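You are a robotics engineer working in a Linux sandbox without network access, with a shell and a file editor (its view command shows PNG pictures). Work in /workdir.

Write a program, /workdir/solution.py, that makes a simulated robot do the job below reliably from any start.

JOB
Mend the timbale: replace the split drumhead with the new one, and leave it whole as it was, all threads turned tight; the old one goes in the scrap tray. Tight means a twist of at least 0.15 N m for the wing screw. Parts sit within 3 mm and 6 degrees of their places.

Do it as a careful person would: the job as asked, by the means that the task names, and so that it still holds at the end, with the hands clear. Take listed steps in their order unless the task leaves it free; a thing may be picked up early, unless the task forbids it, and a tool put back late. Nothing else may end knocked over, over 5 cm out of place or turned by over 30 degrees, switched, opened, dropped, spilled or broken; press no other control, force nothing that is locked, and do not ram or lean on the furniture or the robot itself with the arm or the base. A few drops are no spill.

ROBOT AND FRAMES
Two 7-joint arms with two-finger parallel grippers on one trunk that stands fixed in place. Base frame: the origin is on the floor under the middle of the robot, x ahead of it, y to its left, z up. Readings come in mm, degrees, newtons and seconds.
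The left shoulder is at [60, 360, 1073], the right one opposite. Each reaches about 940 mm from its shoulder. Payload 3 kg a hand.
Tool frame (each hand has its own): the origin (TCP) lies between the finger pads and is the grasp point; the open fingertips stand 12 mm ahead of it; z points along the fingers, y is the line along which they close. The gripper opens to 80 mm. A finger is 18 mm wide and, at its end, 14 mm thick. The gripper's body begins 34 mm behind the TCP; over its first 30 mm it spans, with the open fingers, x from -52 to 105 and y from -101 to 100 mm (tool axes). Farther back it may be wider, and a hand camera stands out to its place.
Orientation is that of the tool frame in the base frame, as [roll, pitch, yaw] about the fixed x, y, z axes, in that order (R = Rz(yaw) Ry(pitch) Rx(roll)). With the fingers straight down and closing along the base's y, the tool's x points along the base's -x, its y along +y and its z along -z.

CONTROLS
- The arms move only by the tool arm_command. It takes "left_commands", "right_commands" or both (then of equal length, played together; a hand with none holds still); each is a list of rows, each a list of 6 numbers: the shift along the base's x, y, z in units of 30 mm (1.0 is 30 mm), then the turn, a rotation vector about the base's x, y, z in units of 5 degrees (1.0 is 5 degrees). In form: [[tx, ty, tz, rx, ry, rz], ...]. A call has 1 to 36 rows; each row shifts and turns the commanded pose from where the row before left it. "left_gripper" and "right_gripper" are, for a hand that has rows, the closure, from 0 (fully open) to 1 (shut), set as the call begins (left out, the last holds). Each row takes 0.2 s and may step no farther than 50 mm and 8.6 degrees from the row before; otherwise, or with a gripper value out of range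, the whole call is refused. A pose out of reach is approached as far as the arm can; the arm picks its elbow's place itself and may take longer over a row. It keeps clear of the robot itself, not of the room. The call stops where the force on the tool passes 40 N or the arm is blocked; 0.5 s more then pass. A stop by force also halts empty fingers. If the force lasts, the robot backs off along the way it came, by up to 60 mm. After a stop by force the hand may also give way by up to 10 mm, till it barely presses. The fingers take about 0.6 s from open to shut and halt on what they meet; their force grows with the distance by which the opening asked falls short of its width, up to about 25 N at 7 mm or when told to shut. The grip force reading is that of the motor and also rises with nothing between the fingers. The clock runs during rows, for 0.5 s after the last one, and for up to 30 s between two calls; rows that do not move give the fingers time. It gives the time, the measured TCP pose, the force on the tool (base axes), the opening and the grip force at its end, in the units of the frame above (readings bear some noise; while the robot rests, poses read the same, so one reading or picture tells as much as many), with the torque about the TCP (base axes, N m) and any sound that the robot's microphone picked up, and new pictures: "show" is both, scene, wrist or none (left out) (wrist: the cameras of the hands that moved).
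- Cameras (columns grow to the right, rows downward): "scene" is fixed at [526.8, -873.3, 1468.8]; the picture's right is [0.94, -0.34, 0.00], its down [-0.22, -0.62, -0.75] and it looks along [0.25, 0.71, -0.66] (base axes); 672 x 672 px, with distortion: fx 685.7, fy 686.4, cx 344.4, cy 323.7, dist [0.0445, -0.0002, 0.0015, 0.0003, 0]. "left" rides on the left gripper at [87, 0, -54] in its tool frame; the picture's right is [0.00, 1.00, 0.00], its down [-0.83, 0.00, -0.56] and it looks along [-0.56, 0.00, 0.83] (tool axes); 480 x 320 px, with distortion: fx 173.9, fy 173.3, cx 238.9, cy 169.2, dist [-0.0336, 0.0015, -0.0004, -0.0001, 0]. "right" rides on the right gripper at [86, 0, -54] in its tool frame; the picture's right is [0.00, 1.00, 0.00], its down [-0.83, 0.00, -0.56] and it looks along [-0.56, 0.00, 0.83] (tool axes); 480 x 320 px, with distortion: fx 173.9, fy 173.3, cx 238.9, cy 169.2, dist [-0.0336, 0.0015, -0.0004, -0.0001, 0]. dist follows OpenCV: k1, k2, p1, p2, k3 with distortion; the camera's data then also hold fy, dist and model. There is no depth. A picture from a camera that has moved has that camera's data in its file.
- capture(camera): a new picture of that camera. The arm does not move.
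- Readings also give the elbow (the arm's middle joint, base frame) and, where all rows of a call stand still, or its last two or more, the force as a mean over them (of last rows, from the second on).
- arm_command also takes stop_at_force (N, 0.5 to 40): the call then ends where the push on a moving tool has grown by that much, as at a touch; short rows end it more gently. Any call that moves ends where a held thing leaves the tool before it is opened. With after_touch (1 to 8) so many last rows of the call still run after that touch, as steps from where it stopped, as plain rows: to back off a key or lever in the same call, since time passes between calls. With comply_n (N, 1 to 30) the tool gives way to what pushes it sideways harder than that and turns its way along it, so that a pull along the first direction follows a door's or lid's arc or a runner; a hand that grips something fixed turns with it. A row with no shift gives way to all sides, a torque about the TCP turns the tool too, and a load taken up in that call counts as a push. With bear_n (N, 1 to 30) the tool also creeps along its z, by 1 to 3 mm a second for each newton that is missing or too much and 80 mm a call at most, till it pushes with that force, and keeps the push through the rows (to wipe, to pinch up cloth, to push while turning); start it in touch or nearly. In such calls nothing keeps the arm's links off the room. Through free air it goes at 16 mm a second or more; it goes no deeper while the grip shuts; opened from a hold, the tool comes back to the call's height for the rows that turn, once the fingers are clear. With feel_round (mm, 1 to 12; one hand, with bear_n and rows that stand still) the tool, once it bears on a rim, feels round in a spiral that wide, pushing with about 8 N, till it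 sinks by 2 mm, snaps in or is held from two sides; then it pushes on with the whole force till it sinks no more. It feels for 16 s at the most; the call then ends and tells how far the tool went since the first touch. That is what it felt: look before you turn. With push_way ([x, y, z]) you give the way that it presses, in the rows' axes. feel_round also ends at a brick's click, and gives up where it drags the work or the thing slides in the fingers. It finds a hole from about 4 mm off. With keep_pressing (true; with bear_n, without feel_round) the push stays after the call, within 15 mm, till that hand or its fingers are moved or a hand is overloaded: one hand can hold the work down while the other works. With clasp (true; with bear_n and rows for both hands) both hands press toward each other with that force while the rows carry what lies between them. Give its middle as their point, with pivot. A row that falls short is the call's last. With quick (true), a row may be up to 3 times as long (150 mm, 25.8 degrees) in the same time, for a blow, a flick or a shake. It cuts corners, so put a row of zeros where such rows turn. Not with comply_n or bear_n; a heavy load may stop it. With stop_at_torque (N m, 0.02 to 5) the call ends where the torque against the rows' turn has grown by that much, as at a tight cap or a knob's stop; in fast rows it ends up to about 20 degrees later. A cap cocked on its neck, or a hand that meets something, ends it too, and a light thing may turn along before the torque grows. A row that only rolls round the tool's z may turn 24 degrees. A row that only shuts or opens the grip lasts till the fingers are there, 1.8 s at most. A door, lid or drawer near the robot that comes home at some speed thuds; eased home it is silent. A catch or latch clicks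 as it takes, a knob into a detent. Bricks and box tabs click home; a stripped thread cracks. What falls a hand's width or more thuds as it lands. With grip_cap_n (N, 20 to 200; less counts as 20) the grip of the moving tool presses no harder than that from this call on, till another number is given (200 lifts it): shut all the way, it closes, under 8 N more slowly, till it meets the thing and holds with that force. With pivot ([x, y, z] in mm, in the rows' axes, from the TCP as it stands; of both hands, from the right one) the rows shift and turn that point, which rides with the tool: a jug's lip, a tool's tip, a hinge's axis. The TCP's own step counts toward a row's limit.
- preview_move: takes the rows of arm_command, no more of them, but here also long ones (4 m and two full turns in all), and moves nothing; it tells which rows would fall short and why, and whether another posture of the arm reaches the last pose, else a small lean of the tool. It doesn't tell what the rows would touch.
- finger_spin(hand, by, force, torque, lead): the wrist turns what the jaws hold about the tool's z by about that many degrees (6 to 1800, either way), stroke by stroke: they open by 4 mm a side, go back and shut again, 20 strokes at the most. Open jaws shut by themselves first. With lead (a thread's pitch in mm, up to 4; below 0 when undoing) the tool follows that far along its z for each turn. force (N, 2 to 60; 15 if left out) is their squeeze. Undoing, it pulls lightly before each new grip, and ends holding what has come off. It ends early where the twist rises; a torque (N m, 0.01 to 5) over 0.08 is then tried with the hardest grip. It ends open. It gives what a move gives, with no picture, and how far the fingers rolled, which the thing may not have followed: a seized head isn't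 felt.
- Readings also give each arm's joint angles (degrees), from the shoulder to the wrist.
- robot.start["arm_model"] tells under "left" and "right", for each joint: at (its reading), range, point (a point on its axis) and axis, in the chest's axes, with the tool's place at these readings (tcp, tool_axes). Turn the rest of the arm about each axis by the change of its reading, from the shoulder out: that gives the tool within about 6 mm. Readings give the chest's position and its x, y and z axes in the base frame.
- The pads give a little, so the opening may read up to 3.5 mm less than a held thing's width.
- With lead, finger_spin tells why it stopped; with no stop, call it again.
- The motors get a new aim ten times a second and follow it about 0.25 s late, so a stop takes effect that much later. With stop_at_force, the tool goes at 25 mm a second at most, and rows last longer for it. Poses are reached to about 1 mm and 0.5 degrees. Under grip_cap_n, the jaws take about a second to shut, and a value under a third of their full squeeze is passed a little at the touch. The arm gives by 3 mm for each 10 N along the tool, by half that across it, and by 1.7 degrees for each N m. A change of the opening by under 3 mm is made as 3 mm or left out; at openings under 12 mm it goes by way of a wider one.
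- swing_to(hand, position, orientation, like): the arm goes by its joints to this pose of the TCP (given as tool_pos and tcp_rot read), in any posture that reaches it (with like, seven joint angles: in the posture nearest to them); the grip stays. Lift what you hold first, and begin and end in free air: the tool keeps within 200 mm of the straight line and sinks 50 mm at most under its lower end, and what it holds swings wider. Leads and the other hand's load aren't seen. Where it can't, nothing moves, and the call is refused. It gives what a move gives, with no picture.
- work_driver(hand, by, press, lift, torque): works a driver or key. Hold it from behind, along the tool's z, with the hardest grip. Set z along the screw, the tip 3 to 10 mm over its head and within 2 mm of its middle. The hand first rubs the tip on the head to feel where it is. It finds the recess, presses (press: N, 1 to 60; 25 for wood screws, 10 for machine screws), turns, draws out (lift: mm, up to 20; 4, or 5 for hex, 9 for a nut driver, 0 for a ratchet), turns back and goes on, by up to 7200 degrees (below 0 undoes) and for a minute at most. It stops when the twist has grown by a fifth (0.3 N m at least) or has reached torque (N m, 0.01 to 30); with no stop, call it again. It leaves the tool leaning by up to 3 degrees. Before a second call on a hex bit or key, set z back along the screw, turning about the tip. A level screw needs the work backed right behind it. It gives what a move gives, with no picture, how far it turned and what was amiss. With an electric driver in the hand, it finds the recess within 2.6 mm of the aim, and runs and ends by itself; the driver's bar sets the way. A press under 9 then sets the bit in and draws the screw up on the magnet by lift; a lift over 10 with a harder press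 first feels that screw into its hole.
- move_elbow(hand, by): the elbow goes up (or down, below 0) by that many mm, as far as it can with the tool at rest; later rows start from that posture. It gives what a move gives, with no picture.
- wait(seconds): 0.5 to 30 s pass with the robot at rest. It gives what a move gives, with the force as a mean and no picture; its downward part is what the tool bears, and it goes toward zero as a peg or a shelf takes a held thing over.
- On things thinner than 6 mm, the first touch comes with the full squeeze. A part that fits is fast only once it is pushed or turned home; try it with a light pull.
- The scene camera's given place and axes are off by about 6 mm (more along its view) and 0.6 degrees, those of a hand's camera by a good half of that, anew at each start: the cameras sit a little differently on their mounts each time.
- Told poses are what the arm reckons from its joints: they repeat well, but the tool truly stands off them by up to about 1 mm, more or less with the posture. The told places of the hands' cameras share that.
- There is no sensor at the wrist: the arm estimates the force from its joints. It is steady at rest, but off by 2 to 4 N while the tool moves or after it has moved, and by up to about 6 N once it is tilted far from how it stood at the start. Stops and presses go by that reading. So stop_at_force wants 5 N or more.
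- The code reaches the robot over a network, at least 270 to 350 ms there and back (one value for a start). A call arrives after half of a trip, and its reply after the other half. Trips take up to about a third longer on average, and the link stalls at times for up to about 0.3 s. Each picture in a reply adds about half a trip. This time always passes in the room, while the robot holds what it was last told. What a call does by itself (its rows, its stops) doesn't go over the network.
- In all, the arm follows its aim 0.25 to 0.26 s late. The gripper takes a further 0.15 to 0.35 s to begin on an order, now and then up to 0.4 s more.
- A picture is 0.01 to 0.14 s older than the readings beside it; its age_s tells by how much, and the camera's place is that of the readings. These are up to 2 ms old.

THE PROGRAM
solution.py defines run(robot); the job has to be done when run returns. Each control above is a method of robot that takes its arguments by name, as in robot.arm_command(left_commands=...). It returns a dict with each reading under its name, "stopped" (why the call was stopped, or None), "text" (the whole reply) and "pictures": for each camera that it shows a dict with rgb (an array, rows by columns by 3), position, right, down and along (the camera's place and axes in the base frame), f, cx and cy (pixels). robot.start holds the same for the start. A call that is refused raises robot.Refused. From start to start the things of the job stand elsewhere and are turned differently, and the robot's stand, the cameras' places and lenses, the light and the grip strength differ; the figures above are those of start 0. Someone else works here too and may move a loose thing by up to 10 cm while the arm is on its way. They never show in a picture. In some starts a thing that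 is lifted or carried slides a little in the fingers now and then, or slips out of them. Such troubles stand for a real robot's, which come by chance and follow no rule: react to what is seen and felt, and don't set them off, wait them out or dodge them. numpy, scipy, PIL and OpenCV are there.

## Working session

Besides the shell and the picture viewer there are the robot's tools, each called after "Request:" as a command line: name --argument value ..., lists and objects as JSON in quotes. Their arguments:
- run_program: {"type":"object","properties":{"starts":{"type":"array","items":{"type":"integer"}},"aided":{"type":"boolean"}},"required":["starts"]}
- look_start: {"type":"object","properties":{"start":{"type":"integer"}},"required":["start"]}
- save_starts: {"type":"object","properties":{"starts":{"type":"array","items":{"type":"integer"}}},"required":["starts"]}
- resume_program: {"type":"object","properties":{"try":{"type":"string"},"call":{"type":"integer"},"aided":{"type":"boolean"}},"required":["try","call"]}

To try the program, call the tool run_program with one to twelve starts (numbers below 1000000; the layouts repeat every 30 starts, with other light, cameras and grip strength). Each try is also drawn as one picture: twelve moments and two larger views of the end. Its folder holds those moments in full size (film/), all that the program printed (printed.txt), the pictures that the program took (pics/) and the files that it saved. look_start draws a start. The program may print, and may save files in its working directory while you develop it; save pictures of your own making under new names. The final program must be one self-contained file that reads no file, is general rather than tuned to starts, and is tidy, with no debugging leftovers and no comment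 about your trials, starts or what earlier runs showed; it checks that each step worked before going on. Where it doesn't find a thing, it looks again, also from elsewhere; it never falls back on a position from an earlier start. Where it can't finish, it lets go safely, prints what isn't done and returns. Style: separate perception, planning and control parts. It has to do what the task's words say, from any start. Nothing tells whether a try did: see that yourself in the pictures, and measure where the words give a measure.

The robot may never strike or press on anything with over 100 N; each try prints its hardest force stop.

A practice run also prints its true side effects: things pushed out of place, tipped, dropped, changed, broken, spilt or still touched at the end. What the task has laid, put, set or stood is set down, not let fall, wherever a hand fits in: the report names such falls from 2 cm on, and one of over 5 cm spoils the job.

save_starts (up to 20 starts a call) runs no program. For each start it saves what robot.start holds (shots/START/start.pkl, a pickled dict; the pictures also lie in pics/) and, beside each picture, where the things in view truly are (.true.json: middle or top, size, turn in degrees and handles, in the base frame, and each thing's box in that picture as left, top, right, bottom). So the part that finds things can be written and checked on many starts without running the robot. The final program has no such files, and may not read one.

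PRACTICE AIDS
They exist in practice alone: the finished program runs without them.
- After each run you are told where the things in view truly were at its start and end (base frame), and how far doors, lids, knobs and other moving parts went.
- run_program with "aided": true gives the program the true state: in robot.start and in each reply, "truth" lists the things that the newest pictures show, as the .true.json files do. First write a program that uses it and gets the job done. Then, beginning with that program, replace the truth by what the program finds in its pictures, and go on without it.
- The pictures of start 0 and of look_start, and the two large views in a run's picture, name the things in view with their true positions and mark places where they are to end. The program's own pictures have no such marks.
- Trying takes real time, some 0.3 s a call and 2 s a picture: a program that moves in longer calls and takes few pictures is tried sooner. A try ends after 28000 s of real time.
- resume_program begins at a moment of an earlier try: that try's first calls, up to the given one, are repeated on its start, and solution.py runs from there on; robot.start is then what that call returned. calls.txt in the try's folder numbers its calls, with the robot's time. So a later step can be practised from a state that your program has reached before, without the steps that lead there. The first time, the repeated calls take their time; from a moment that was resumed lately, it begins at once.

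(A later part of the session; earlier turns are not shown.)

```bash
cd /workdir; cat src/50_job*; cat src/26_find*
```

```text
# ========================================================================================= the job

class Thing:
    """A thing on the bench: how to find it from afar, how to measure it from close by, and its last known pose."""

    def __init__(self, name, find, locate, height, yaws=ROUND_VIEW):
        self.name, self.find, self.locate, self.height, self.yaws = name, find, locate, height, yaws
        self.pose = None


class Repair:
    """The steps of the job. Each one checks its result, and can be begun again after trouble."""

    def __init__(self, robot):
        self.hands = [Hand(robot, "left"), Hand(robot, "right")]
        self.board, self.rails = None, None
        self.hoop = Thing("the hoop", lambda views: find_hoop(views, BENCH_LEVEL), locate_hoop, 112)
        self.shell = Thing("the shell", lambda views: find_shell(views, self.board), locate_shell, 105)
        self.old_head = Thing("the split head", lambda views: find_head(views, BENCH_LEVEL, True), locate_head, 125)
        self.new_head = Thing("the new head", lambda views: find_head(views, BENCH_LEVEL, False), locate_head, 125)
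        self.tray = Thing("the scrap tray", lambda views: find_tray(views, self.board), locate_tray, 190, [0])
        self.rack = Thing("the rack", lambda views: find_rack(views, self.board), locate_rack, 130, [0])
        self.to_undo, self.hoop_lifted = list(CROSSWISE), False
        self.to_start = list(CROSSWISE)
        self.misses, self.turned = dict.fromkeys(CROSSWISE, 0), dict.fromkeys(CROSSWISE, 0.0)

    def steps(self):
        return [("find the drum and the parts", self.find_things),
                ("undo the screws", self.undo_screws),
                ("take off the hoop", self.park_hoop),
                ("put the split head in the scrap tray", self.scrap_old_head),
                ("put the new head on the shell", self.seat_new_head),
                ("put the hoop back on", self.refit_hoop),
                ("start the screws in their threads", self.start_screws),
                ("turn the screws tight", self.tighten_screws)]

    # ---- looking

    def hand_for(self, point):
        """The hand nearest to a point, after the other one has made room."""
        hand, other = sorted(self.hands, key=lambda hand: gap(shoulder(hand.side), point))
        other.go_home()
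        return hand

    def search(self, *things):
        """Look round from one lookout after another until each of the things has been found."""
        for thing in things:
            thing.pose = None
        for lookout in LOOKOUTS:
            views = []
            for hand in self.hands:
                hand.go_home()
                views += hand.survey(lookout * [1, hand.side, 1], 0, [0])
            for thing in things:
                thing.pose = thing.pose or thing.find(views)
            if all(thing.pose for thing in things):
                return
        raise Trouble(" and ".join(thing.name for thing in things if not thing.pose) + " cannot be seen")

    def measure(self, thing, hand=None):
        """A thing's pose from right above it; if it is not near its last known place, it is searched for."""
        for _ in range(4):
            if thing.pose is None:
                self.search(thing)
            known = thing.pose
            viewer = self.hand_for(shoulder(hand.side) if hand else known.p)
            if viewer.pose.tilt > 45:
                viewer.go_home()
            thing.pose = thing.locate(viewer.survey(known.p, thing.height, thing.yaws), known)
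            if thing.pose and np.linalg.norm(thing.pose.p - known.p) < 20:
                return thing.pose
        raise Trouble(f"{thing.name} cannot be made out")

    def ear(self, index):
        return self.hoop.pose.out(SCREW_PLACES[index] + EAR_HEIGHT * UP)

    def look_at_screw(self, index, hand, most_tilt):
        """A screw's pose from close by; if it is not seen as expected, it is looked at again from other sides."""
        screw = None
        for yaws in CLOSE_VIEWS:
            screw = locate_screw(hand.survey(self.ear(index), 74, yaws), self.ear(index))
            if screw and screw.tilt < most_tilt:
                break
            self.measure(self.hoop, hand)
        if screw is None:
            raise Trouble("a wing screw cannot be made out")
        return screw

    @contextlib.contextmanager
    def wing(self, index, direction):
        """The nearer hand round the wing of a screw that should stand in its lug; None if it leans, and so is out."""
        hand = self.hand_for(self.ear(index))
        screw = self.look_at_screw(index, hand, most_tilt=1)
        turner = WingTurner(hand, screw, self.hoop.pose, direction) if screw.tilt < 1 else None
        yield turner
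        if turner:
            turner.leave()

    # ---- the steps

    def find_things(self):
        self.search(self.hoop)
        self.board = self.measure(self.hoop).p[2] + HOOP_DEPTH - SHELL_HEIGHT
        self.search(self.new_head, self.tray, self.rack)
        self.rails = Pose(self.new_head.pose.p, self.rack.pose.R)

    def undo_screws(self):
        while self.to_undo:
            with self.wing(self.to_undo[0], UNDO) as turner:
                if turner and self.hoop_lifted:
                    turner.run_in()
                if turner:
                    turner.undo()
            self.to_undo.pop(0)

    def park_hoop(self):
        """Lifting the hoop shows whether the screws are free; if not, it is put back and they are undone again."""
        self.undo_screws()
        hand = self.hand_for(self.rack.pose.p)
        place = parking_place(self.measure(self.rack, hand))
        hoop = self.measure(self.hoop, hand)
        self.shell.pose = self.shell.pose or shell_under(hoop, self.board)
        self.old_head.pose = self.shell.pose - HEAD_DEPTH * UP
        if not lift_hoop(hand, hoop):
            self.to_undo, self.hoop_lifted = list(CROSSWISE), True
            raise Trouble("a screw still holds the hoop")
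        set_hoop_down(hand, place, leeway=6)
        self.hoop.pose = place
        if gap(self.measure(self.hoop, hand).p, place.p) > 20:
            raise Trouble("the hoop is not on the rack")

    def scrap_old_head(self):
        hand = self.hand_for(self.tray.pose.p)
        tray = self.measure(self.tray, hand)
        pick_head(hand, self.measure(self.old_head, hand), -hand.side * 88, self.board)
        lay_head_in_tray(hand, tray)
        self.old_head.pose = Pose(tray.p - TRAY_DEPTH * UP)
        if not lies_in(self.measure(self.old_head, hand), tray):
            raise Trouble("the split head does not lie in the tray")

    def seat_new_head(self):
        hand = self.hand_for(self.rack.pose.p)
        shell = self.measure(self.shell, hand)
        head = self.measure(self.new_head, hand)
        pick_head(hand, head, course_between_rails(hand.side, head, self.rails, self.board), self.board)
        seat_head(hand, shell, self.rack.pose.yaw - hand.side * 110)
        self.new_head.pose = shell - HEAD_DEPTH * UP
        if not sits_on(self.measure(self.new_head, hand), self.measure(self.shell, hand), HEAD_DEPTH):
            raise Trouble("the new head does not sit level on the shell")

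    def refit_hoop(self):
        hand = self.hand_for(self.rack.pose.p)
        for index in range(len(SCREW_PLACES)):
            self.clear_foot(index, hand)
        place = self.measure(self.shell, hand) - HOOP_DEPTH * UP
        if not lift_hoop(hand, self.measure(self.hoop, hand)):
            raise Trouble("the hoop does not come up level")
        set_hoop_down(hand, place, leeway=4)
        self.hoop.pose = place
        if not sits_on(self.measure(self.hoop, hand), self.shell.pose, HOOP_DEPTH):
            raise Trouble("the hoop does not sit level on the head")

    def clear_foot(self, index, hand):
        """Stand up a screw of the parked hoop that has fallen over with its foot under the hoop."""
        for _ in range(3):
            screw = locate_screw(hand.survey(self.ear(index), 74, CLOSE_VIEWS[0]), self.ear(index))
            if screw is None or not overhangs_head(screw, self.hoop.pose):
                return
            stand_screw_up(hand, screw, self.hoop.pose, self.ear(index) - WING_TOP * UP)
            self.measure(self.hoop, hand)

    def start_screws(self):
        """A screw that has missed its lug is helped into it, and then waits for its next turn."""
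        while self.to_start:
            index = self.to_start[0]
            if self.misses[index] > 12:
                raise Trouble("a screw does not find its lug")
            self.start_screw(index)
            if index in self.to_start:
                self.misses[index] += 1
                self.to_start.append(self.to_start.pop(0))

    def start_screw(self, index):
        hand = self.hand_for(self.ear(index))
        hoop = self.measure(self.hoop, hand)
        self.shell.pose = shell_under(hoop, self.board)
        mouth = lug_mouth(self.measure(self.shell, hand), self.ear(index), self.misses[index])
        screw = self.look_at_screw(index, hand, most_tilt=60)
        astray = beside_lug(screw, mouth, leeway=0 if self.turns_idly(index) else 3)
        if astray:
            stand_screw_up(hand, astray, hoop, mouth)
            self.turned[index] = 0
            return
        self.to_start.remove(index)
        if not self.turned[index]:
            turner = WingTurner(hand, screw, hoop, DRIVE)
            self.turned[index] = 180 * HALF_TURNS_IN
            turner.spin(HALF_TURNS_IN)
            turner.leave()

    def turns_idly(self, index):
        return self.turned[index] > 1.5 * THREAD_ANGLE

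    def tighten_screws(self):
        """Go round crosswise, a turn or so at a time, until every screw is found tight already."""
        for _ in range(16):
            self.start_screws()
            if all([self.tighten_screw(index) for index in CROSSWISE]):
                return
        raise Trouble("not all of the screws get tight")

    def tighten_screw(self, index):
        """Returns whether the screw was tight already; one that proves to be out of its thread is started again."""
        with self.wing(index, DRIVE) as turner:
            angle = turner.tighten(ROUND_ANGLE) if turner else ROUND_ANGLE
        if angle >= ROUND_ANGLE:
            self.turned[index] += angle
            if not turner or self.turns_idly(index):
                self.to_start.append(index)
        return angle < 35


def insist(robot, hands, step, tries=6):
    """Do a step; after trouble, back out and begin it again."""
    for remaining in reversed(range(tries)):
        try:
            return step()
        except (Trouble, robot.Refused):
            for hand in hands:
                hand.back_out()
            if not remaining:
                raise


def run(robot):
    repair = Repair(robot)
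    steps = repair.steps()
    for number, (_, step) in enumerate(steps):
        try:
            insist(robot, repair.hands, step)
        except (Trouble, robot.Refused) as trouble:
            print(f"Stopped because {trouble}. Not done: " + "; ".join(name for name, _ in steps[number:]) + ".")
            break
    else:
        print("The timbale is mended.")
    for hand in repair.hands:
        with contextlib.suppress(Trouble, robot.Refused):
            hand.go_home()

def head_outline(eye):
    corners = np.vstack([circle(HEAD_RADIUS, 0), circle(HEAD_RADIUS, RING_HEIGHT), circle(FILM_RADIUS, FILM_HEIGHT)])
    return Edges.silhouette(corners, eye, 4.0) + Edges.loop(circle(FILM_RADIUS, FILM_HEIGHT), 6.0)


def hoop_outline(eye):
    corners = np.vstack([circle(radius, z) for radius, z in HOOP_PROFILE])
    return Edges.silhouette(corners, eye, 4.0) + Edges.loop(circle(HOOP_BORE, HOOP_HEIGHT), 6.0)


def outer_arcs(radius, z, share):
    """The outward parts of four small circles round the screws' places."""
    arcs = []
    for place in SCREW_PLACES:
        edges = Edges.loop(circle(radius, z, 24) + place, 1.5)
        arcs.append(edges.where((edges.points - place) @ unit(place) > radius * math.cos(math.pi * share)))
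    return sum(arcs[1:], arcs[0])


def ear_outline(_):
    edges = outer_arcs(EAR_RADIUS, EAR_HEIGHT, 0.6)
    for place, side in itertools.product(SCREW_PLACES, (-1, 1)):
        flank = place + side * EAR_WIDTH / 2 * np.cross(UP, unit(place)) + EAR_HEIGHT * UP
        edges += Edges.line(flank - 11 * unit(place), flank - 4 * unit(place), 1.5)
    return edges


def lug_outline(eye):
    """The lugs' tops, as far as a head on the shell would not hide them."""
    edges = outer_arcs(LUG_RADIUS, -LUG_DEPTH, 0.75) + outer_arcs(LUG_MOUTH, -LUG_DEPTH, 1.0)
    passing = edges.points + (eye - edges.points) * (LUG_DEPTH - 2) / (eye[2] + LUG_DEPTH)
    return edges.where(np.hypot(passing[:, 0], passing[:, 1]) > HEAD_RADIUS + 1)


def rim_outline(_):
    return Edges.loop(circle(SHELL_RADIUS, -0.5), 4.0)


def wing_outline(eye):
    return Edges.silhouette(WING_CORNERS, eye, 1.2, dark=True)


def find_discs(view, level):
    """Rough poses of level round things of a head's size, best first; `level` is any height near theirs."""
    step = 2.5
    points, lab, shown = view.top_view(level, view.tool.p + 80 * view.tool.R[:, 0], (480, 480), step)
    lab = cv2.GaussianBlur(lab * np.float32([1.0, 1.5, 1.5]), (0, 0), 0.8)
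    slope = np.gradient(lab, axis=0) + 1j * np.gradient(lab, axis=1)
    doubled = np.sum(slope ** 2, axis=-1) * ndimage.binary_erosion(shown)
    doubled = doubled / (np.abs(doubled) + 9.0)
    offsets = span(130, step)[:, None] + 1j * span(130, step)
    radii = np.arange(60.0, 125.0, step)
    votes = []
    for radius in radii:
        ring = np.exp(-0.5 * ((np.abs(offsets) - radius) / step) ** 2)
        votes.append(signal.fftconvolve(doubled, ring * np.exp(-2j * np.angle(offsets)) / ring.sum(), "same").real)
    best, size = np.max(votes, 0), radii[np.argmax(votes, 0)]
    peaks = np.argwhere((best == ndimage.maximum_filter(best, 21)) & (best > 0.15))
    peaks = sorted(map(tuple, peaks), key=lambda peak: -best[peak])[:5]
    return [Pose(view.camera.p + (points[peak] - view.camera.p) * 81.0 / size[peak]) for peak in peaks]


def fit_round(views, outline, guess, reach):
    """Fit a round part that lies near a guess or has been slid from there by up to `reach`.

    Returns its pose and the share of its outline that was found.
    """
    starts = [search_outline(views, outline, guess, span(10, 2), span(10, 2), span(12, 3)),
              search_outline(views, outline, guess, span(reach, 3), span(reach, 3))]
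    starts = [search_outline(views, outline, start, span(3, 1), span(3, 1), span(3, 1.5)) for start in starts]
    return max((fit_outline(views, outline, start, [4, 4, 4, 4, 4, 0]) for start in starts), key=support_of)


def is_split(views, head):
    """Whether a head's film shows a black tear."""
    film = head.out(np.vstack([circle(radius, FILM_HEIGHT, 4 * radius) for radius in range(4, 50, 3)]))
    return np.median([np.mean(view.darkness(film) > 0.75) for view in views]) > 0.01


def locate_head(views, guess, reach=FARTHEST_MOVE):
    pose, support = fit_round(views, head_outline, guess, reach)
    return pose if support > 0.42 else None


def fit_ears(views, hoop):
    """The hoop turned by the least that brings its ears onto those in the pictures, and how well they show."""
    start = search_outline(views, ear_outline, hoop, [0], [0], [0], span(45, 0.5))
    return fit_outline(views, ear_outline, start, [1, 1, 1, 0, 0, 1], reach=1.5)


def locate_hoop(views, guess, reach=FARTHEST_MOVE):
    pose, support = fit_round(views, hoop_outline, guess, reach)
    pose, ears = fit_ears(views, pose)
    if support < 0.4 or ears < 0.35:
        return None
    return fit_outline(views, lambda eye: hoop_outline(eye) + ear_outline(eye), pose, [2, 2, 2, 2, 2, 2], 1.5)[0]


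def guess_screw(views, ear):
    """Likely poses of a screw that stands in its ear or leans there, with how black their wings show."""
    inside = np.array([(x, y, z) for x in (-12.5, -6, 0, 6, 12.5) for y in (-1.5, 1.5) for z in (-1.5, -9)])
    outside = np.array([(x, 0, z) for x in (-18, 18) for z in (-2, -9)] + [(x, 0, 4) for x in (-9, 0, 9)])
    leans = np.array([(x, y, 0) for x in span(50, 3) for y in span(50, 3)])
    tilts = np.linalg.norm(leans, axis=1)
    guesses = []
    for lowest, highest, sunk in ((0, 9, 0), (0, 9, THREAD_DEPTH), (9, 50, 0)):
        for spin in range(0, 180, 15):
            axes = turn(leans[(lowest <= tilts) & (tilts < highest)]) @ turn(spin * UP)
            points = ear + np.einsum("kij,nj->kni", axes, np.vstack([inside, outside]) + (WING_TOP - sunk) * UP)
            dark = np.mean([view.darkness(points) for view in views], 0)
            score = dark[:, :len(inside)].mean(1) - 0.3 * dark[:, len(inside):].mean(1)
            guesses.append((score.max(), Pose(ear, axes[np.argmax(score)]) @ Pose(-sunk * UP)))
    return sorted(guesses, key=lambda guess: -guess[0])[:12]


def locate_screw(views, ear):
    """A screw's pose from its black wing; one that leans only a little is given as upright under its wing."""
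    fits = []
    for black, guess in guess_screw(views, ear):
        spread = [1.5, 1.5, 3, 4, 4, 10]
        if guess.tilt < 8.9:
            guess, spread = Pose.level(guess.out(WING_MIDDLE * UP) - WING_MIDDLE * UP, guess.yaw), [3, 3, 3, 0, 0, 10]
        pose, support = fit_outline(views, wing_outline, guess, spread)
        if support > 0.22:
            fits.append((support + 0.3 * black - 0.04 * (pose.tilt > 1), pose))
    return max(fits, key=lambda fit: fit[0])[1] if fits else None


def fit_rim(views, guess, reach):
    start = search_outline(views, rim_outline, guess, span(reach, 3), span(reach, 3))
    start = search_outline(views, rim_outline, start, span(3, 1), span(3, 1))
    return fit_outline(views, rim_outline, start, [3, 3, 0, 0, 0, 0], reach=2)


def fit_lugs(views, guess):
    start = search_outline(views, lug_outline, guess, span(2, 2), span(2, 2), [0], span(45, 1))
    start = search_outline(views, lug_outline, start, span(4, 1), span(4, 1), [0], span(3, 0.5))
    return fit_outline(views, lug_outline, start, [2, 2, 0, 0, 0, 2], reach=1.5)


def locate_shell(views, guess):
    """The standing shell's pose from its rim and its lugs, with or without a head on it."""
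    starts = [guess] + [fit_rim(views, guess, reach)[0] for reach in (12, FARTHEST_MOVE)]
    pose, support = max((fit_lugs(views, start) for start in starts), key=support_of)
    return Pose.level(pose.p, wrap(pose.yaw, 90)) if support > 0.35 else None


def locate_tray(views, guess):
    return find_tray(views, guess.p[2] - TRAY_HEIGHT)


def locate_rack(views, guess):
    return find_rack(views, guess.p[2] - RACK_HEIGHT)


def find_hoop(views, level):
    """The hoop, anywhere in the views: a disc of its size with four ears round it."""
    rated = []
    for view in views:
        for disc, scale in itertools.product(find_discs(view, level), np.arange(0.84, 1.1, 0.04)):
            guess = Pose(view.camera.p + (disc.p - view.camera.p) * scale - 12 * UP)
            guess = search_outline([view], hoop_outline, guess, span(12, 3), span(12, 3))
            pose, support = fit_outline(views, hoop_outline, guess, [4, 4, 4, 0, 0, 0], reach=1.5)
            rated.append((support + fit_ears(views, pose)[1], pose))
    return locate_hoop(views, max(rated, key=lambda entry: entry[0])[1], 3.0) if rated else None


def find_head(views, level, split):
    for view in views:
        for disc in find_discs(view, level):
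            head = locate_head([view], disc - 8 * UP, 15)
            if head is not None and is_split([view], head) == split:
                return head
    return None


def find_shell(views, board):
    level = board + SHELL_HEIGHT
    fits = [fit_rim(views, Pose(at_height(disc.p, level)), 24) for view in views for disc in find_discs(view, level)]
    pose, support = max(fits, key=support_of, default=(None, 0))
    return pose if support > 0.4 else None


def find_tray(views, board):
    """The red square tray that stands on the board."""
    for view in views:
        points, lab, shown = view.top_view(board + TRAY_HEIGHT, view.tool.p, (480, 480), 2.0)
        red = ndimage.binary_opening(shown & (lab[..., 1] > 22) & (lab[..., 1] > 0.95 * lab[..., 2]), iterations=2)
        labels, count = ndimage.label(red)
        for label in range(1, count + 1):
            middle, sides, yaw = cv2.minAreaRect(points[labels == label][:, :2].astype(np.float32))
            if np.all(np.abs(np.array(sides) - TRAY_WIDTH - 5) < 22):
                guess = Pose.level(at_height(middle, board + TRAY_HEIGHT), wrap(yaw, 90))
                return fit_outline([view], tray_outline, guess, [6, 6, 0, 0, 0, 3], reach=5)[0]
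    return None


def tray_outline(eye):
    corners = [(x * half, y * half, z) for x in (-1, 1) for y in (-1, 1)
               for half, z in ((TRAY_WIDTH / 2, 0), (TRAY_WIDTH / 2 - 2, -TRAY_HEIGHT))]
    return Edges.silhouette(np.array(corners), eye, 6.0)


def find_rack(views, board):
    """The rack, by its row of four holes; its x points across it, away from the robot."""
    for view in views:
        points, lab, shown = view.top_view(board + RACK_HEIGHT, view.tool.p, (300, 300), 1.0)
        light = lab[..., 0]
        surround = ndimage.grey_closing(light, size=(1, 11))
        surround = np.minimum(surround, ndimage.grey_closing(light, size=(11, 1)))
        hole = cv2.GaussianBlur((surround - light) / (surround + 20) * shown, (0, 0), 1.5)
        peaks = np.argwhere((hole == ndimage.maximum_filter(hole, 9)) & (hole > 0.08))
        spots = np.array([points[tuple(peak)] for peak in sorted(peaks, key=lambda peak: -hole[tuple(peak)])[:150]])
        rows = []
        for first, last in itertools.combinations(spots, 2):
            if abs(gap(first, last) - np.ptp(RACK_HOLES)) < 5:
                middle, along = (first + last) / 2, unit(last - first)
                inner = middle + np.outer(RACK_HOLES[1:3], along)
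                miss = np.linalg.norm(spots[:, None] - inner, axis=-1).min(0).max()
                between = view.sample(view.project(middle + np.outer([-60, -50, -40, -10, 0, 10, 40, 50, 60], along)))
                if miss < 2.5 and between[:, 1:].std(0).max() < 5 and between[:, 2].mean() > 8:
                    rows.append((miss, Pose.level(middle, wrap(bearing(along) + 90, 180))))
        if rows:
            return min(rows, key=lambda row: row[0])[1]
    return None
```

```bash
cd /workdir; cat src/20_view* src/22_fit* src/24_camera*; cat dev/x6.py dev/wrap.py dev/res.sh dev/res_body.py dev/lg.sh dev/build.sh
```

```text
# ====================================================================================== perception

class View:
    """One picture of a hand camera, with the camera's pose and the pixels its own hand hides."""

    def __init__(self, picture, camera, tool, opening):
        self.camera, self.tool, self.opening = camera, tool, opening
        self.focal = np.array([picture["f"], picture.get("fy", picture["f"])], float)
        self.centre = np.array([picture["cx"], picture["cy"]], float)
        self.lens = np.array(picture.get("dist", np.zeros(5)), float)
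        rgb = np.asarray(picture["rgb"], np.float32)[..., :3] / 255
        self.lab = cv2.GaussianBlur(cv2.cvtColor(rgb, cv2.COLOR_RGB2Lab), (0, 0), 0.6)
        self.clear = self._clear_pixels()

    def project(self, points):
        local = self.camera.into(points)
        depth = np.maximum(local[..., 2], 1e-3)
        x, y = np.clip(local[..., 0] / depth, -2.5, 2.5), np.clip(local[..., 1] / depth, -2.5, 2.5)
        k1, k2, p1, p2, k3 = self.lens
        r2 = x * x + y * y
        radial = 1 + r2 * (k1 + r2 * (k2 + r2 * k3))
        u = x * radial + 2 * p1 * x * y + p2 * (r2 + 2 * x * x)
        v = y * radial + 2 * p2 * x * y + p1 * (r2 + 2 * y * y)
        return np.stack([u, v], -1) * self.focal + self.centre

    def top_view(self, level, middle, reach, step):
        """The picture redrawn on a level plane: the plane's points, their colours, and which of them show."""
        offsets = np.stack(np.meshgrid(span(reach[0], step), span(reach[1], step), [0.0], indexing="ij"), -1)
        points = at_height(middle, level) + offsets[:, :, 0]
        pixels = self.project(points)
        return points, self.sample(pixels), self.shows(pixels)

    def darkness(self, points):
        """How black each point looks (0 to 1); a hidden point counts as half."""
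        pixels = self.project(points)
        bright = np.percentile(self.lab[..., 0], 75)
        return np.where(self.shows(pixels), np.clip(3.0 - 5.0 * self.sample(pixels)[..., 0] / bright, 0, 1), 0.5)

    def sample(self, pixels):
        """Lab colours at these pixels."""
        return self._look_up(self.lab, pixels, cv2.INTER_CUBIC, cv2.BORDER_REPLICATE)

    def shows(self, pixels):
        return self._look_up(self.clear, pixels, cv2.INTER_NEAREST, cv2.BORDER_CONSTANT)[..., 0] > 0

    @staticmethod
    def _look_up(image, pixels, interpolation, border):
        grid = np.asarray(pixels, np.float32)
        flat = grid.reshape(-1, grid.shape[-2], 2)
        return cv2.remap(image, flat, None, interpolation, borderMode=border).reshape(*grid.shape[:-1], -1)

    def _clear_pixels(self):
        clear = np.zeros(self.lab.shape[:2], np.uint8)
        clear[2:int(0.9 * len(clear)), 2:-2] = 1
        for side in (-1, 1):
            corners = [(x, side * (self.opening / 2 + y), z) for x in (-11, 11) for y, z in FINGER_SECTION]
            cv2.fillConvexPoly(clear, cv2.convexHull(self.project(self.tool.out(corners)).astype(np.int32)), 0)
        return clear


class Edges:
    """Points on a part's edges, in its own frame, with the edges' directions.

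    Where `dark` is set, the edge runs anticlockwise, as the camera sees it, round the darker side.
    """

    def __init__(self, points, directions, dark):
        self.points, self.directions = np.reshape(points, (-1, 3)), np.reshape(directions, (-1, 3))
        self.dark = np.broadcast_to(dark, len(self.points))

    def __add__(self, other):
        return Edges(np.vstack([self.points, other.points]), np.vstack([self.directions, other.directions]),
                     np.r_[self.dark, other.dark])

    def where(self, keep):
        return Edges(self.points[keep], self.directions[keep], self.dark[keep])

    @classmethod
    def line(cls, start, end, spacing, dark=False):
        run = np.subtract(end, start, dtype=float)
        count = max(1, int(np.linalg.norm(run) / spacing))
        return cls(start + np.outer((np.arange(count) + 0.5) / count, run), np.tile(run, (count, 1)), dark)

    @classmethod
    def loop(cls, corners, spacing, dark=False):
        runs = np.roll(corners, -1, 0) - corners
        lengths = np.linalg.norm(runs, axis=1)
        ends = np.cumsum(lengths)
        marks = np.arange(spacing / 2, ends[-1], spacing)
        side = np.searchsorted(ends, marks)
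        share = 1 - (ends[side] - marks) / lengths[side]
        return cls(corners[side] + share[:, None] * runs[side], runs[side], dark)

    @classmethod
    def silhouette(cls, corners, eye, spacing, dark=False):
        """The outline of the corners' convex hull as seen from the eye."""
        ahead = unit(corners.mean(0) - eye)
        across = unit(np.cross(ahead, np.eye(3)[np.argmin(np.abs(ahead))]))
        rays = corners - eye
        flat = rays @ np.c_[across, np.cross(across, ahead)] / np.maximum(rays @ ahead, 1e-3)[:, None]
        return cls.loop(corners[cv2.convexHull(flat.astype(np.float32), returnPoints=False)[:, 0]], spacing, dark)


def circle(radius, z, count=72):
    """Corners of a level circle, anticlockwise from above."""
    angles = np.arange(count) * 2 * np.pi / count
    return np.c_[radius * np.cos(angles), radius * np.sin(angles), np.full(count, z)]


def edge_normals(view, points, directions, pose):
    """The edge points' pixels, and the unit normals there, pointing away from the darker side."""
    pixels = view.project(pose.out(points))
    along = unit(view.project(pose.out(points + 0.1 * unit(directions))) - pixels)
    return pixels, along[..., ::-1] * [-1, 1]


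def contrast_of(step, dark):
    """The strength of steps in Lab colour; across a dark edge only a rise in lightness counts."""
    return np.where(dark, 0.4 * np.maximum(step[..., 0], 0), np.linalg.norm(step * [1.0, 1.5, 1.5], axis=-1))


def distinctness(contrast):
    return contrast ** 2 / (contrast ** 2 + 5.0 ** 2)


def match_edges(view, edges, pose, reach, masked):
    """Look for each model edge in the picture, about `reach` pixels to either side of where it should be.

    Returns the points in view, their normals in the picture, how far along these the edge lies,
    and how distinct it is (0 to 1).
    """
    pixels, normals = edge_normals(view, edges.points, edges.directions, pose)
    if masked:
        keep = view.shows(pixels)
        edges, pixels, normals = edges.where(keep), pixels[keep], normals[keep]
    if not len(pixels):
        return edges.points, normals, np.zeros(0), np.zeros(0)
    steps = span(2.5 * reach + 2, 0.5)
    probes = pixels[:, None] + steps[:, None] * normals[:, None]
    along = normals[:, None, ::-1] * [1, -1]
    profile = sum(view.sample(probes + side * along) for side in (-0.8, 0.0, 0.8)) / 3
    contrast = contrast_of(profile[:, 2:] - profile[:, :-2], edges.dark[:, None])
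    before, middle, after = contrast[:, :-2], contrast[:, 1:-1], contrast[:, 2:]
    place = steps[2:-2] + 0.25 * (before - after) / np.minimum(before - 2 * middle + after, -1e-6)
    distinct = np.where((middle >= before) & (middle > after), distinctness(middle), 0)
    best = np.arange(len(pixels)), np.argmax(distinct * np.exp(-0.5 * (steps[2:-2] / reach) ** 2), axis=1)
    return edges.points, normals, np.where(distinct[best] > 0, place[best], 0), distinct[best]


def fit_outline(views, outline, guess, spread, reach=3.0, masked=True):
    """Move a part from a guessed pose until its outline lies on the edges in the pictures.

    outline(eye) gives the Edges seen from a point of the part's frame. spread says how far the guess may be
    off along and about the part's axes. Returns the pose and the share of the outline that was found.
    """
    spread = np.maximum(spread, 1e-3)
    step, support = np.zeros(6), 0.0
    for width in np.r_[np.repeat(np.geomspace(reach, 1.0, 4), 3), 1.0, 1.0]:
        pose = guess.nudged(step)
        nudged = [guess.nudged(step + 0.01 * axis) for axis in np.eye(6)]
        normal_matrix, pull, found = np.diag(spread ** -2.0), -step / spread ** 2, []
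        for view in views:
            edges = outline(pose.into(view.camera.p))
            points, normals, offset, distinct = match_edges(view, edges, pose, width, masked)
            pixels = view.project(pose.out(points))
            slopes = np.array([np.sum((view.project(n.out(points)) - pixels) * normals, 1) / 0.01 for n in nudged])
            weight = distinct / (1 + (offset / (0.7 * width)) ** 2) ** 2 / width
            normal_matrix = normal_matrix + (slopes * weight) @ slopes.T
            pull = pull + (slopes * weight) @ offset
            found.append(distinct * np.exp(-0.5 * offset ** 2))
        step = step + np.linalg.solve(normal_matrix, pull)
        found = np.concatenate(found)
        support = found.sum() / max(len(found), 12)
    return guess.nudged(step), support


def support_of(fit):
    return fit[1]


def span(reach, step):
    return np.arange(-(reach // step), reach // step + 1) * step


def trial_points(points, xs, ys, zs, yaws):
    """Every combination of these shifts and turns as a step for Pose.nudged, and the points moved by each."""
    steps = np.array(list(itertools.product(xs, ys, zs, [0], [0], yaws)), float)
    return steps, np.einsum("kij,nj->kni", turn(steps[:, 3:]), points) + steps[:, None, :3]


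def search_outline(views, outline, guess, xs, ys, zs=(0,), yaws=(0,)):
    """The best of these shifts and turns of a guessed pose, as a start for fit_outline."""
    score = 0.0
    for view in views:
        edges = outline(guess.into(view.camera.p))
        steps, points = trial_points(edges.points, xs, ys, zs, yaws)
        directions = trial_points(edges.directions, [0], [0], [0], yaws)[1]
        directions = np.tile(directions, (len(steps) // len(yaws), 1, 1))
        pixels, normals = edge_normals(view, points, directions, guess)
        contrast = contrast_of(view.sample(pixels + normals) - view.sample(pixels - normals), edges.dark)
        score = score + np.where(view.shows(pixels), distinctness(contrast / 3), 0.2).sum(1)
    return guess.nudged(steps[np.argmax(score)])


def pad_edges(opening):
    """The edges of the two black finger pads that stand out clearly, in the tool's frame."""
    lines = []
    for side in (-1, 1):
        corners = (PAD_OUTLINE + [0, opening / 2, 0]) * [1, side, 1]
        for start, end in zip(corners, corners[1:]):
            start, end = (start, end)[::-side]
            lines.append(Edges.line(start + 0.15 * (end - start), end + 0.15 * (start - end), 1.0, dark=True))
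    return sum(lines[1:], lines[0])


def camera_mount(view):
    """The camera's true pose on its hand, from where the finger pads show; None if they are not clear."""
    eye = view.tool.into(view.camera.p)
    edges = pad_edges(view.opening)
    edges.points = edges.points - eye
    told = view.tool @ Pose(eye)
    normals = edge_normals(view, edges.points, edges.directions, told)[1]
    steps, points = trial_points(edges.points, span(12, 1), span(8, 1), span(12, 1), [0])
    pixels = view.project(told.out(points))
    outside, inside = view.sample(pixels + 1.5 * normals)[..., 0], view.sample(pixels - 1.5 * normals)[..., 0]
    score = np.clip(outside - inside, -5, 20) - 0.3 * np.maximum(inside - 25, 0)
    guess = told.nudged(steps[np.argmax(score.mean(1))])
    pose, support = fit_outline([view], lambda _: edges, guess, [3, 3, 3, 0.1, 0.1, 0.1], reach=2, masked=False)
    return Pose(eye) @ pose.inverse() @ view.camera if support > 0.35 else None


class HandCamera:
    """Turns a hand camera's pictures into views, and learns from the first few how it sits on its mount."""

    def __init__(self):
        self.told_mounts, self.seen_mounts = [], []

    def view(self, picture, tool, opening):
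        told = Pose(picture["position"], orthonormal(np.transpose([picture[k] for k in ("right", "down", "along")])))
        self.told_mounts.append(tool.inverse() @ told)
        tool = told @ Pose.mean(self.told_mounts).inverse()
        if len(self.seen_mounts) < 5 and opening > 75:
            mount = camera_mount(View(picture, told, tool, opening))
            if mount is not None:
                self.seen_mounts.append(mount)
        if not self.seen_mounts:
            return View(picture, told, tool, opening)
        middle = np.median([mount.p for mount in self.seen_mounts], 0)
        return View(picture, tool @ Pose(middle, Pose.mean(self.told_mounts).R), tool, opening)


def run(robot):
    Hand._view = lambda s, r: None
    hand = Hand(robot, 'right')
    def st(tag):
        T = [t for t in robot.capture(camera='right')['truth'] if t['name'] == 'split drumhead']
        if not T: print(tag, 'unseen', hand.opening); return
        loc = hand.pose.into(np.array(T[0]['centre'], float))
        print(tag, '%.0f' % hand.readings['time'], 'o', hand.opening, 'd %.1f x %.1f y %.1f t %s' % (96 - loc[2], loc[0], loc[1], T[0]['tilt']), end=' | ')
    hand.move(hand.pose + 4 * heading(88) + 30 * UP, 6, 4)
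    hand.move(Pose(at_height(hand.pose.p, 934), sideways(-1, 88, TILT)), 15, 4); st('high')
    A = hand.pose
    for k in range(3):
        for dy in (-60, -120, -180, -120, -60, 0):
            hand.move(A + np.array([0, dy, 0]), 20); st(dy)
            if hand.opening < 1: return
TILT = -8


# ---------------- dev wrapper
import pickle as _pk, builtins as _b, time as _t, traceback as _tb, inspect as _ins, zlib as _z
_LOG = open('log.txt', 'w'); _S = dict(truth=[], t=0, n=0, calls=0, last=None)
np.set_printoptions(precision=1, suppress=True, linewidth=250)
def _log(*a): _b.print(f"{_S['calls']:4d} {_S['t']:7.1f}", *a, file=_LOG, flush=True)
def print(*a): _log('PRINT', *a); _b.print(*a)
def _where(): return '>'.join(f.function for f in _ins.stack(0)[::-1] if f.function not in ('insist', '<listcomp>', '<module>', 'run', '_run', '_where', 'call', '_play', '_go', 'wrapped', '<lambda>') and f.filename == _ins.stack(0)[0].filename)
class _Robot:
    def __init__(s, r): s._r = r; s.start = r.start; s.Refused = r.Refused
    def __getattr__(s, k):
        def call(**a):
            try: rep = getattr(s._r, k)(**a)
            except s._r.Refused as e: _log('REFUSED', k, e); raise
            _S['calls'] += 1; _S['t'] = rep.get('time', _S['t'])
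            if rep.get('pictures') and 'truth' in rep: _S['truth'] = [t for t in rep['truth'] if 'centre' in t and 'foot_top_z' in t]
            h = a.get('hand') or a.get('camera') or ('left' if 'left_commands' in a else 'right' if 'right_commands' in a else _S['last']); _S['last'] = h
            if k == 'swing_to': _S[h] = np.array(a['position'])
            if k == 'arm_command' and h in _S: _S[h] = _S[h] + 30 * np.sum(a[h + '_commands'], 0)[:3]
            if k == 'capture':
                _S['n'] += 1; d = {x: v for x, v in rep.items() if x not in ('text',)}; d['where'] = _where()
                d['pictures'] = {c: dict(p, rgb=cv2.imencode('.png', np.asarray(p['rgb']))[1]) for c, p in rep['pictures'].items()}
                _pk.dump(d, open(f"v{_S['n']:03d}.pkl", 'wb')); _log('.', 'pic', _S['n'], h, d['where'])
            elif h in ('left', 'right'):
                snd = [l for l in rep.get('text', '').split('\n') if 'sound' in l.lower() or 'heard' in l.lower() or 'microphone' in l.lower()]
                _log('!' if rep.get('stopped') or snd else '.', _where(), h[0], rep[h + '_tool_pos'], rep[h + '_tcp_rot'], 'o', rep[h + '_opening'], 'F', rep[h + '_wrist_force'], 'Tz', rep[h + '_torque'][2], 'q', np.round(rep[h + '_joint angles']).astype(int), (rep.get('stopped') or '')[:90], *snd, 'DR', _S.get(h, 0) - np.array(rep[h + '_tool_pos']))
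            return rep
        return call
_NAMES = dict(hoop=['drum hoop'], head=['split drumhead', 'new drumhead'], screw=['wing screw'], shell=['timbale shell'], tray=['scrap tray'], rack=[])
def _truth(kind, pose):
    T = [t for t in _S['truth'] if t['name'] in _NAMES[kind]]
    if not T or pose is None: return ''
    t = min(T, key=lambda t: gap(t['centre'], pose.p)); c = np.array(t['centre'], float)
    c[2] = dict(hoop=c[2] - 10.7, head=c[2] - 5.35, screw=c[2], shell=t['foot_top_z'][1], tray=t['foot_top_z'][1])[kind]
    per = 180 if kind == 'screw' else 90
    return f"err {pose.p - c} dyaw {0 if kind == 'head' else wrap(pose.yaw - t['yaw'], per):.1f} | true {c} tilt {t['tilt']} top {t['foot_top_z'][1]}"
def _patch(name):
    f = globals()[name]
    def wrapped(*a, **k):
        _S['depth'] = _S.get('depth', 0) + 1; t0 = _t.process_time()
        try: r = f(*a, **k)
        finally: _S['depth'] -= 1
        if not _S['depth']: _log('SEE', name, None if r is None else f'{r.p} yaw {r.yaw:.1f} tilt {r.tilt:.1f}', _truth(name.split('_')[1], r), f'cpu {_t.process_time() - t0:.1f}')
        return r
    globals()[name] = wrapped
for _n in [n for n in list(globals()) if n.split('_')[0] in ('locate', 'find') and n.split('_')[-1] in _NAMES]: _patch(_n)
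def _method(cls, name):
    f = getattr(cls, name)
    def wrapped(self, *a, **k):
        r = f(self, *a, **k); _log('RES', name, r); return r
    setattr(cls, name, wrapped)
_method(Hand, 'twist'); _method(WingTurner, 'tighten')
def _trouble(self, *a): Exception.__init__(self, *a); _log('TROUBLE', *a, _where())
Trouble.__init__ = _trouble
_run = run
def run(robot):
    r = _Robot(robot)
    _pk.dump({k: v for k, v in robot.start.items() if k != 'pictures'} | {'pictures': {c: dict(p, rgb=cv2.imencode('.png', np.asarray(p['rgb']))[1]) for c, p in (robot.start.get('pictures') or {}).items()}}, open('v000.pkl', 'wb'))
    try: _run(r)
    except Exception: _log(_tb.format_exc()); _b.print('CRASH', _tb.format_exc()[-400:])
    if 'truth' in robot.start:
        for h in ('left', 'right'):
            r.capture(camera=h)
            for t in _S['truth']: _log('END', h, t['name'], t['centre'], t['foot_top_z'], 'yaw', t['yaw'], 'tilt', t['tilt'])
#!/bin/bash
# res.sh Y0 FIRST LAST PARKED [TRIES] [PRE code]
cd /workdir
printf "\nY0, FIRST, LAST, PARKED, TRIES = $1, $2, $3, $4, ${5:-4}\ndef PRE(repair):\n    ${6:-pass}\n" > /tmp/res_head.py
dev/build.sh /tmp/res_head.py dev/res_body.py dev/wrap.py

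_old_view = Hand._view
Hand._view = lambda s, r: _old_view(s, r) if s.name in (r.get('pictures') or {}) else None
def run(robot):
    repair = Repair(robot)
    for hand in repair.hands:
        hand.readings.pop('stopped', None)
        hand.asked_opening = 0 if hand.opening < 12 else hand.opening
    repair.board = 749.0
    repair.hoop.pose = Pose([651, Y0 + 285, 779]) if PARKED else Pose([710, Y0, 832])
    repair.shell.pose = Pose([710, Y0, 839]) if PARKED else None
    repair.old_head.pose = Pose([710, Y0, 830])
    repair.new_head.pose = Pose([825, Y0 + 320, 779]); repair.rails = Pose(repair.new_head.pose.p)
    repair.tray.pose = Pose([820, Y0 - 325, 771]); repair.rack.pose = Pose([645, Y0 + 285, 779])
    if FIRST > 1: repair.to_undo = []
    PRE(repair)
    for hand in repair.hands:
        hand.back_out(); hand.go_home(); hand.jaws(80); hand.look(); hand.look()
    repair.measure(repair.hoop)
    for name, step in repair.steps()[FIRST:LAST]:
        try: insist(robot, repair.hands, step, TRIES)
        except (Trouble, robot.Refused) as t: print('FAILED', name, t); break
    else: print('OK')
    for hand in repair.hands: hand.go_home()
#!/bin/bash
# usage: lg.sh run from to [pattern]
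awk -v a=$2 -v b=$3 '$1>=a && $1<=b' /workdir/runs/$1/log.txt | grep -E "${4:-SEE|RES|TROUBLE|REFUSED| ! |PRINT}" | grep -v ' pic ' | sed -E 's/ cpu [0-9.]+//; s/ +/ /g; s/\[ /[/g; s/\. /.0 /g; s/([0-9]\.[0-9]{2})[0-9]+/\1/g; s/[a-z_]+>([a-z_]+>[a-z_]+>[a-z_]+ )/\1/; s/[a-z_]+>([a-z_]+>[a-z_]+>[a-z_]+ )/\1/; s/[a-z_]+>([a-z_]+>[a-z_]+>[a-z_]+ )/\1/; s/, /,/g' | cut -c1-${W:-170}
#!/bin/bash
cd /workdir; cat src/*.py "$@" > solution.py; python3 -m pyflakes solution.py 2>/dev/null; python3 -c "import ast;ast.parse(open('solution.py').read())"; awk 'length>120{print FILENAME": "FNR" too long"}' src/*.py; wc -l solution.py
```

```bash
cd /workdir; ls runs | tail -15; cat dev/x4.py; echo ------; cat dev/x5.py; for r in runs/036* runs/037* runs/038*; do echo == $r; cut -c1-1500 $r/printed.txt; done
```

```text
034_start108
034_start109
035_start110
035_start111
035_start112
035_start113
035_start114
035_start115
035_start116
035_start117
035_start118
035_start119
036_start116
037_start116
038_start116

def run(robot):
    Hand._view = lambda s, r: None
    hand = Hand(robot, 'right')
    def st(tag):
        T = [t for t in robot.capture(camera='right')['truth'] if t['name'] == 'split drumhead']
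        if not T: print(tag, 'unseen', hand.opening); return
        loc = hand.pose.into(np.array(T[0]['centre'], float))
        print(tag, 'o', hand.opening, 'depth %.1f x %.1f y %.1f tilt %s' % (96 - loc[2], loc[0], loc[1], T[0]['tilt']))
    st('shut')
    hand.move(hand.pose + 4 * heading(88) + 30 * UP, 6, 4); st('lift')
    hand.move(Pose(at_height(hand.pose.p, 954), sideways(-1, 88, 15)), 15, 4); st('high')
    goal = laying_down(-1, Pose([818, -355, 771]))[0][1]; goal = Pose(at_height(goal.p, 954), goal.R)
    start = hand.pose; tipping, roll = hand._turn_to(goal)
    path = [start] + straight_path(start, goal.p - start.p, tipping, roll, 15)
    for k in range(5):
        hand._play(path[3 * k:3 * k + 4], None); st('part%d' % k)
    for k in range(3): robot.wait(seconds=3); st('wait')
------

def run(robot):
    Hand._view = lambda s, r: None
    hand = Hand(robot, 'right')
    def st(tag):
        T = [t for t in robot.capture(camera='right')['truth'] if t['name'] == 'split drumhead']
        if not T: print(tag, 'unseen', hand.opening); return
        loc = hand.pose.into(np.array(T[0]['centre'], float))
        print(tag, 'o', hand.opening, 'depth %.1f x %.1f y %.1f tilt %s' % (96 - loc[2], loc[0], loc[1], T[0]['tilt']))
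    edge = near_edge(Pose([708.4, -31, 829.2]), 88)
    hand.move(on_pad(-1, edge - 2.5 * UP, 88, 15, 6), 4); hand.move(on_pad(-1, edge + 10 * UP, 88, 15, 6), 5.2); st('raised')
    hand.move(on_pad(-1, edge + 10 * UP, 88, 15, 15), 5.2); st('deeper')
    hand.jaws(0); st('shut')
    hand.move(hand.pose + 4 * heading(88) + 30 * UP, 6, 4); st('lift')
    hand.move(Pose(at_height(hand.pose.p, 954), sideways(-1, 88, 15)), 15, 4); st('high')
    goal = laying_down(-1, Pose([818, -355, 771]))[0][1]; goal = Pose(at_height(goal.p, 954), goal.R)
    start = hand.pose; tipping, roll = hand._turn_to(goal)
    path = [start] + straight_path(start, goal.p - start.p, tipping, roll, 15)
    for k in range(5):
        hand._play(path[3 * k:3 * k + 4], None); st('part%d' % k)
    for k in range(1): robot.wait(seconds=3); st('wait')
== runs/036_start116
shut o 5.9 depth 4.4 x -1.8 y -0.7 tilt 17
lift o 5.9 depth 3.0 x -1.2 y -0.5 tilt 17
high o 5.9 depth 3.7 x -2.4 y -0.9 tilt 16
part0 o 5.9 depth 4.1 x -2.4 y -0.6 tilt 20
part1 o 0.0 depth -19.6 x -17.8 y -136.6 tilt 20
part2 o 0.0 depth -72.6 x 29.5 y -109.3 tilt 20
part3 o 0.0 depth -108.0 x 92.2 y -87.3 tilt 20
part4 o 0.0 depth -126.1 x 165.9 y -69.4 tilt 20
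wait o 0.0 depth -126.1 x 165.9 y -69.4 tilt 20
wait o 0.0 depth -126.1 x 165.9 y -69.4 tilt 20
wait o 0.0 depth -126.1 x 165.9 y -69.4 tilt 20
== runs/037_start116
raised o 79.8 depth 7.5 x -1.8 y -18.3 tilt 3
deeper o 79.8 depth 9.5 x -0.8 y -15.7 tilt 3
shut o 5.9 depth 4.0 x -1.8 y 0.1 tilt 16
lift o 5.9 depth 3.9 x -2.0 y -1.0 tilt 16
high o 5.9 depth 3.8 x -1.2 y 0.4 tilt 16
part0 o 5.9 depth 3.7 x -1.8 y 0.0 tilt 20
part1 o 5.9 depth 1.9 x -1.7 y -3.4 tilt 26
part2 o 5.9 depth 1.9 x -1.9 y -3.9 tilt 29
part3 o 5.9 depth 2.2 x -1.7 y -3.1 tilt 32
part4 o 5.9 depth 2.1 x -2.1 y -3.1 tilt 34
wait o 5.9 depth 1.6 x -2.1 y -4.0 tilt 34
== runs/038_start116
high 692 o 5.9 d 3.5 x -1.2 y -1.2 t 7 | -60 694 o 5.9 d 4.2 x -1.9 y -0.4 t 6 | -120 696 o 5.9 d 4.1 x -1.5 y -0.0 t 6 | -180 698 o 5.9 d 3.8 x -1.7 y -0.9 t 6 | -120 700 o 5.9 d 3.7 x -1.4 y -0.7 t 7 | -60 702 o 5.9 d 4.3 x -1.3 y -0.1 t 7 | 0 704 o 5.9 d 3.4 x -1.9 y -0.4 t 6 | -60 706 o 5.9 d 5.8 x -1.3 y 0.5 t 7 | -120 709 o 5.9 d 6.2 x -2.1 y 0.3 t 7 | -180 711 o 5.9 d 6.3 x -2.1 y 1.2 t 7 | -120 713 o 5.9 d 5.8 x -1.7 y 1.0 t 7 | -60 715 o 5.9 d 5.7 x -2.5 y 0.9 t 7 | 0 717 o 5.9 d 5.5 x -2.1 y 0.8 t 7 | -60 719 o 5.9 d 6.3 x -2.0 y 1.3 t 7 | -120 721 o 5.9 d 6.2 x -1.6 y 0.9 t 7 | -180 724 o 5.9 d 6.1 x -1.9 y 1.0 t 7 | -120 726 o 5.9 d 5.6 x -2.3 y 0.6 t 7 | -60 728 o 5.9 d 5.3 x -1.7 y 1.3 t 7 | 0 730 o 5.9 d 6.2 x -1.9 y 0.3 t 7 | 
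```

```bash
cd /workdir; grep -l "slipped\|left the tool" runs/*/log.txt | head -20; grep -h "left the tool\|slipped" runs/035_start11[26]/log.txt | cut -c1-330; ls -d runs/*start28 runs/*start27; cat dev/mock.py | head -70
```

```text
runs/015_start0/log.txt
runs/019_start3/log.txt
runs/019_start5/log.txt
runs/021_start27/log.txt
runs/021_start28/log.txt
runs/028_start26/log.txt
runs/034_start101/log.txt
runs/034_start103/log.txt
runs/034_start104/log.txt
runs/034_start105/log.txt
runs/034_start106/log.txt
runs/034_start107/log.txt
runs/035_start112/log.txt
runs/035_start116/log.txt
 238   695.7 ! scrap_old_head>lay_head_in_tray>bring_head>carry>advance r [761.2, -381.4, 954.0] [118.8, -0.3, 139.1] o 0.0 F [-1.8, 0.6, 3.1] Tz 0.01 q [-36  32  32 107  76  37 -34] stopped in row 15 (right hand): the held thing left the tool; the commanded pose is now th DR [  6.7 -27.6  -0.1]
 238   693.5 ! scrap_old_head>lay_head_in_tray>bring_head>carry>advance r [736.4, -259.0, 954.4] [113.8, -1.7, 156.9] o 0.0 F [-0.4, -1.1, -2.1] Tz 0.0 q [-32  34  34 108  72  47 -36] stopped in row 9 (right hand): the held thing left the tool; the commanded pose is now the DR [  32.1 -152.4   -0.1]
runs/021_start27
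runs/021_start28
exec(open('/workdir/dev/off.py').read())
import sys, inspect
class Ref(Exception): pass
class Mock:
    Refused = Ref
    def __init__(s):
        s.st = rd('/workdir/shots/3/start.pkl'); s.start = s.st; s.P = {h: tool_of(s.st, h) for h in ('left', 'right')}; s.o = dict(left=80., right=80.); s.n = 0; s.t = 0; s.tz = 0; s.fz = 0
    def rep(s, stopped=None):
        d = dict(s.st); d['stopped'] = stopped; s.n += 1
        for h, P in s.P.items():
            d[h+'_tool_pos'] = list(P.p); d[h+'_tcp_rot'] = list(Rotation.from_matrix(P.R).as_euler('xyz', degrees=True)); d[h+'_opening'] = s.o[h]
            sd = 1 if h == 'left' else -1
            d[h+'_joint angles'] = [0]*6 + [wrap(sd*(P.yaw + 180 - azimuth(sd, P.p)), 360, -45) if P.tilt < 45 else -40]
            d[h+'_torque'] = [0, 0, s.tz]; d[h+'_wrist_force'] = [0, 0, s.fz]
        return d
    def arm_command(s, **k):
        W = [f.function for f in inspect.stack(0)]
        for h in s.P:
            if h+'_commands' not in k: continue
            rows = np.array(k[h+'_commands']); assert 1 <= len(rows) <= 36
            if h+'_gripper' in k:
                g = k[h+'_gripper']; assert 0 <= g <= 1
                s.o[h] = 80*(1-g) if g < 1 else 2.0 if 'lift_hoop' in W else 6.2
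                s.tz = 0; s.fz = 0
            for r in rows:
                P = s.P[h]; v = r[3:]*5; pure = np.linalg.norm(np.cross(v, P.R[:, 2])) < 0.3
                assert np.linalg.norm(r[:3]*30) <= 50 and np.linalg.norm(v) <= (24 if pure else 8.6), (r, W)
                s.P[h] = Pose(P.p + r[:3]*30, turn(v) @ P.R); s.t += 0.2
            s.t += 0.85
            if ('start_screw' in W or 'tighten_screw' in W) and 'is_free' in W and 'advance' in W: s.fz = -8
            if 'stop_at_torque' in k: s.tz = 0.3; return s.rep('torque')
        return s.rep()
    def swing_to(s, hand, position, orientation, like): s.P[hand] = Pose(position, Rotation.from_euler('xyz', orientation, degrees=True).as_matrix()); s.t += 3; return s.rep()
    def capture(s, camera): return s.rep()
    def wait(s, seconds): return s.rep()
y0 = -30
Hand._view = lambda self, reply: None
find_hoop = lambda *a: Pose([710, y0, 832]); find_head = lambda v, l, split: Pose([710, y0, 830] if split else [825, y0+320, 779])
find_tray = lambda *a: Pose([820, y0-325, 771]); find_rack = lambda *a: Pose([645, y0+285, 779])
for n in ('hoop', 'head', 'shell', 'tray', 'rack'): globals()['locate_'+n] = lambda v, g, *a, **k: g
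locate_screw = lambda v, g, *a: Pose.level(g, 37)
exec(open(sys.argv[1]).read()) if len(sys.argv) > 1 else None
m = Mock(); run(m); print(m.n, m.t)
```

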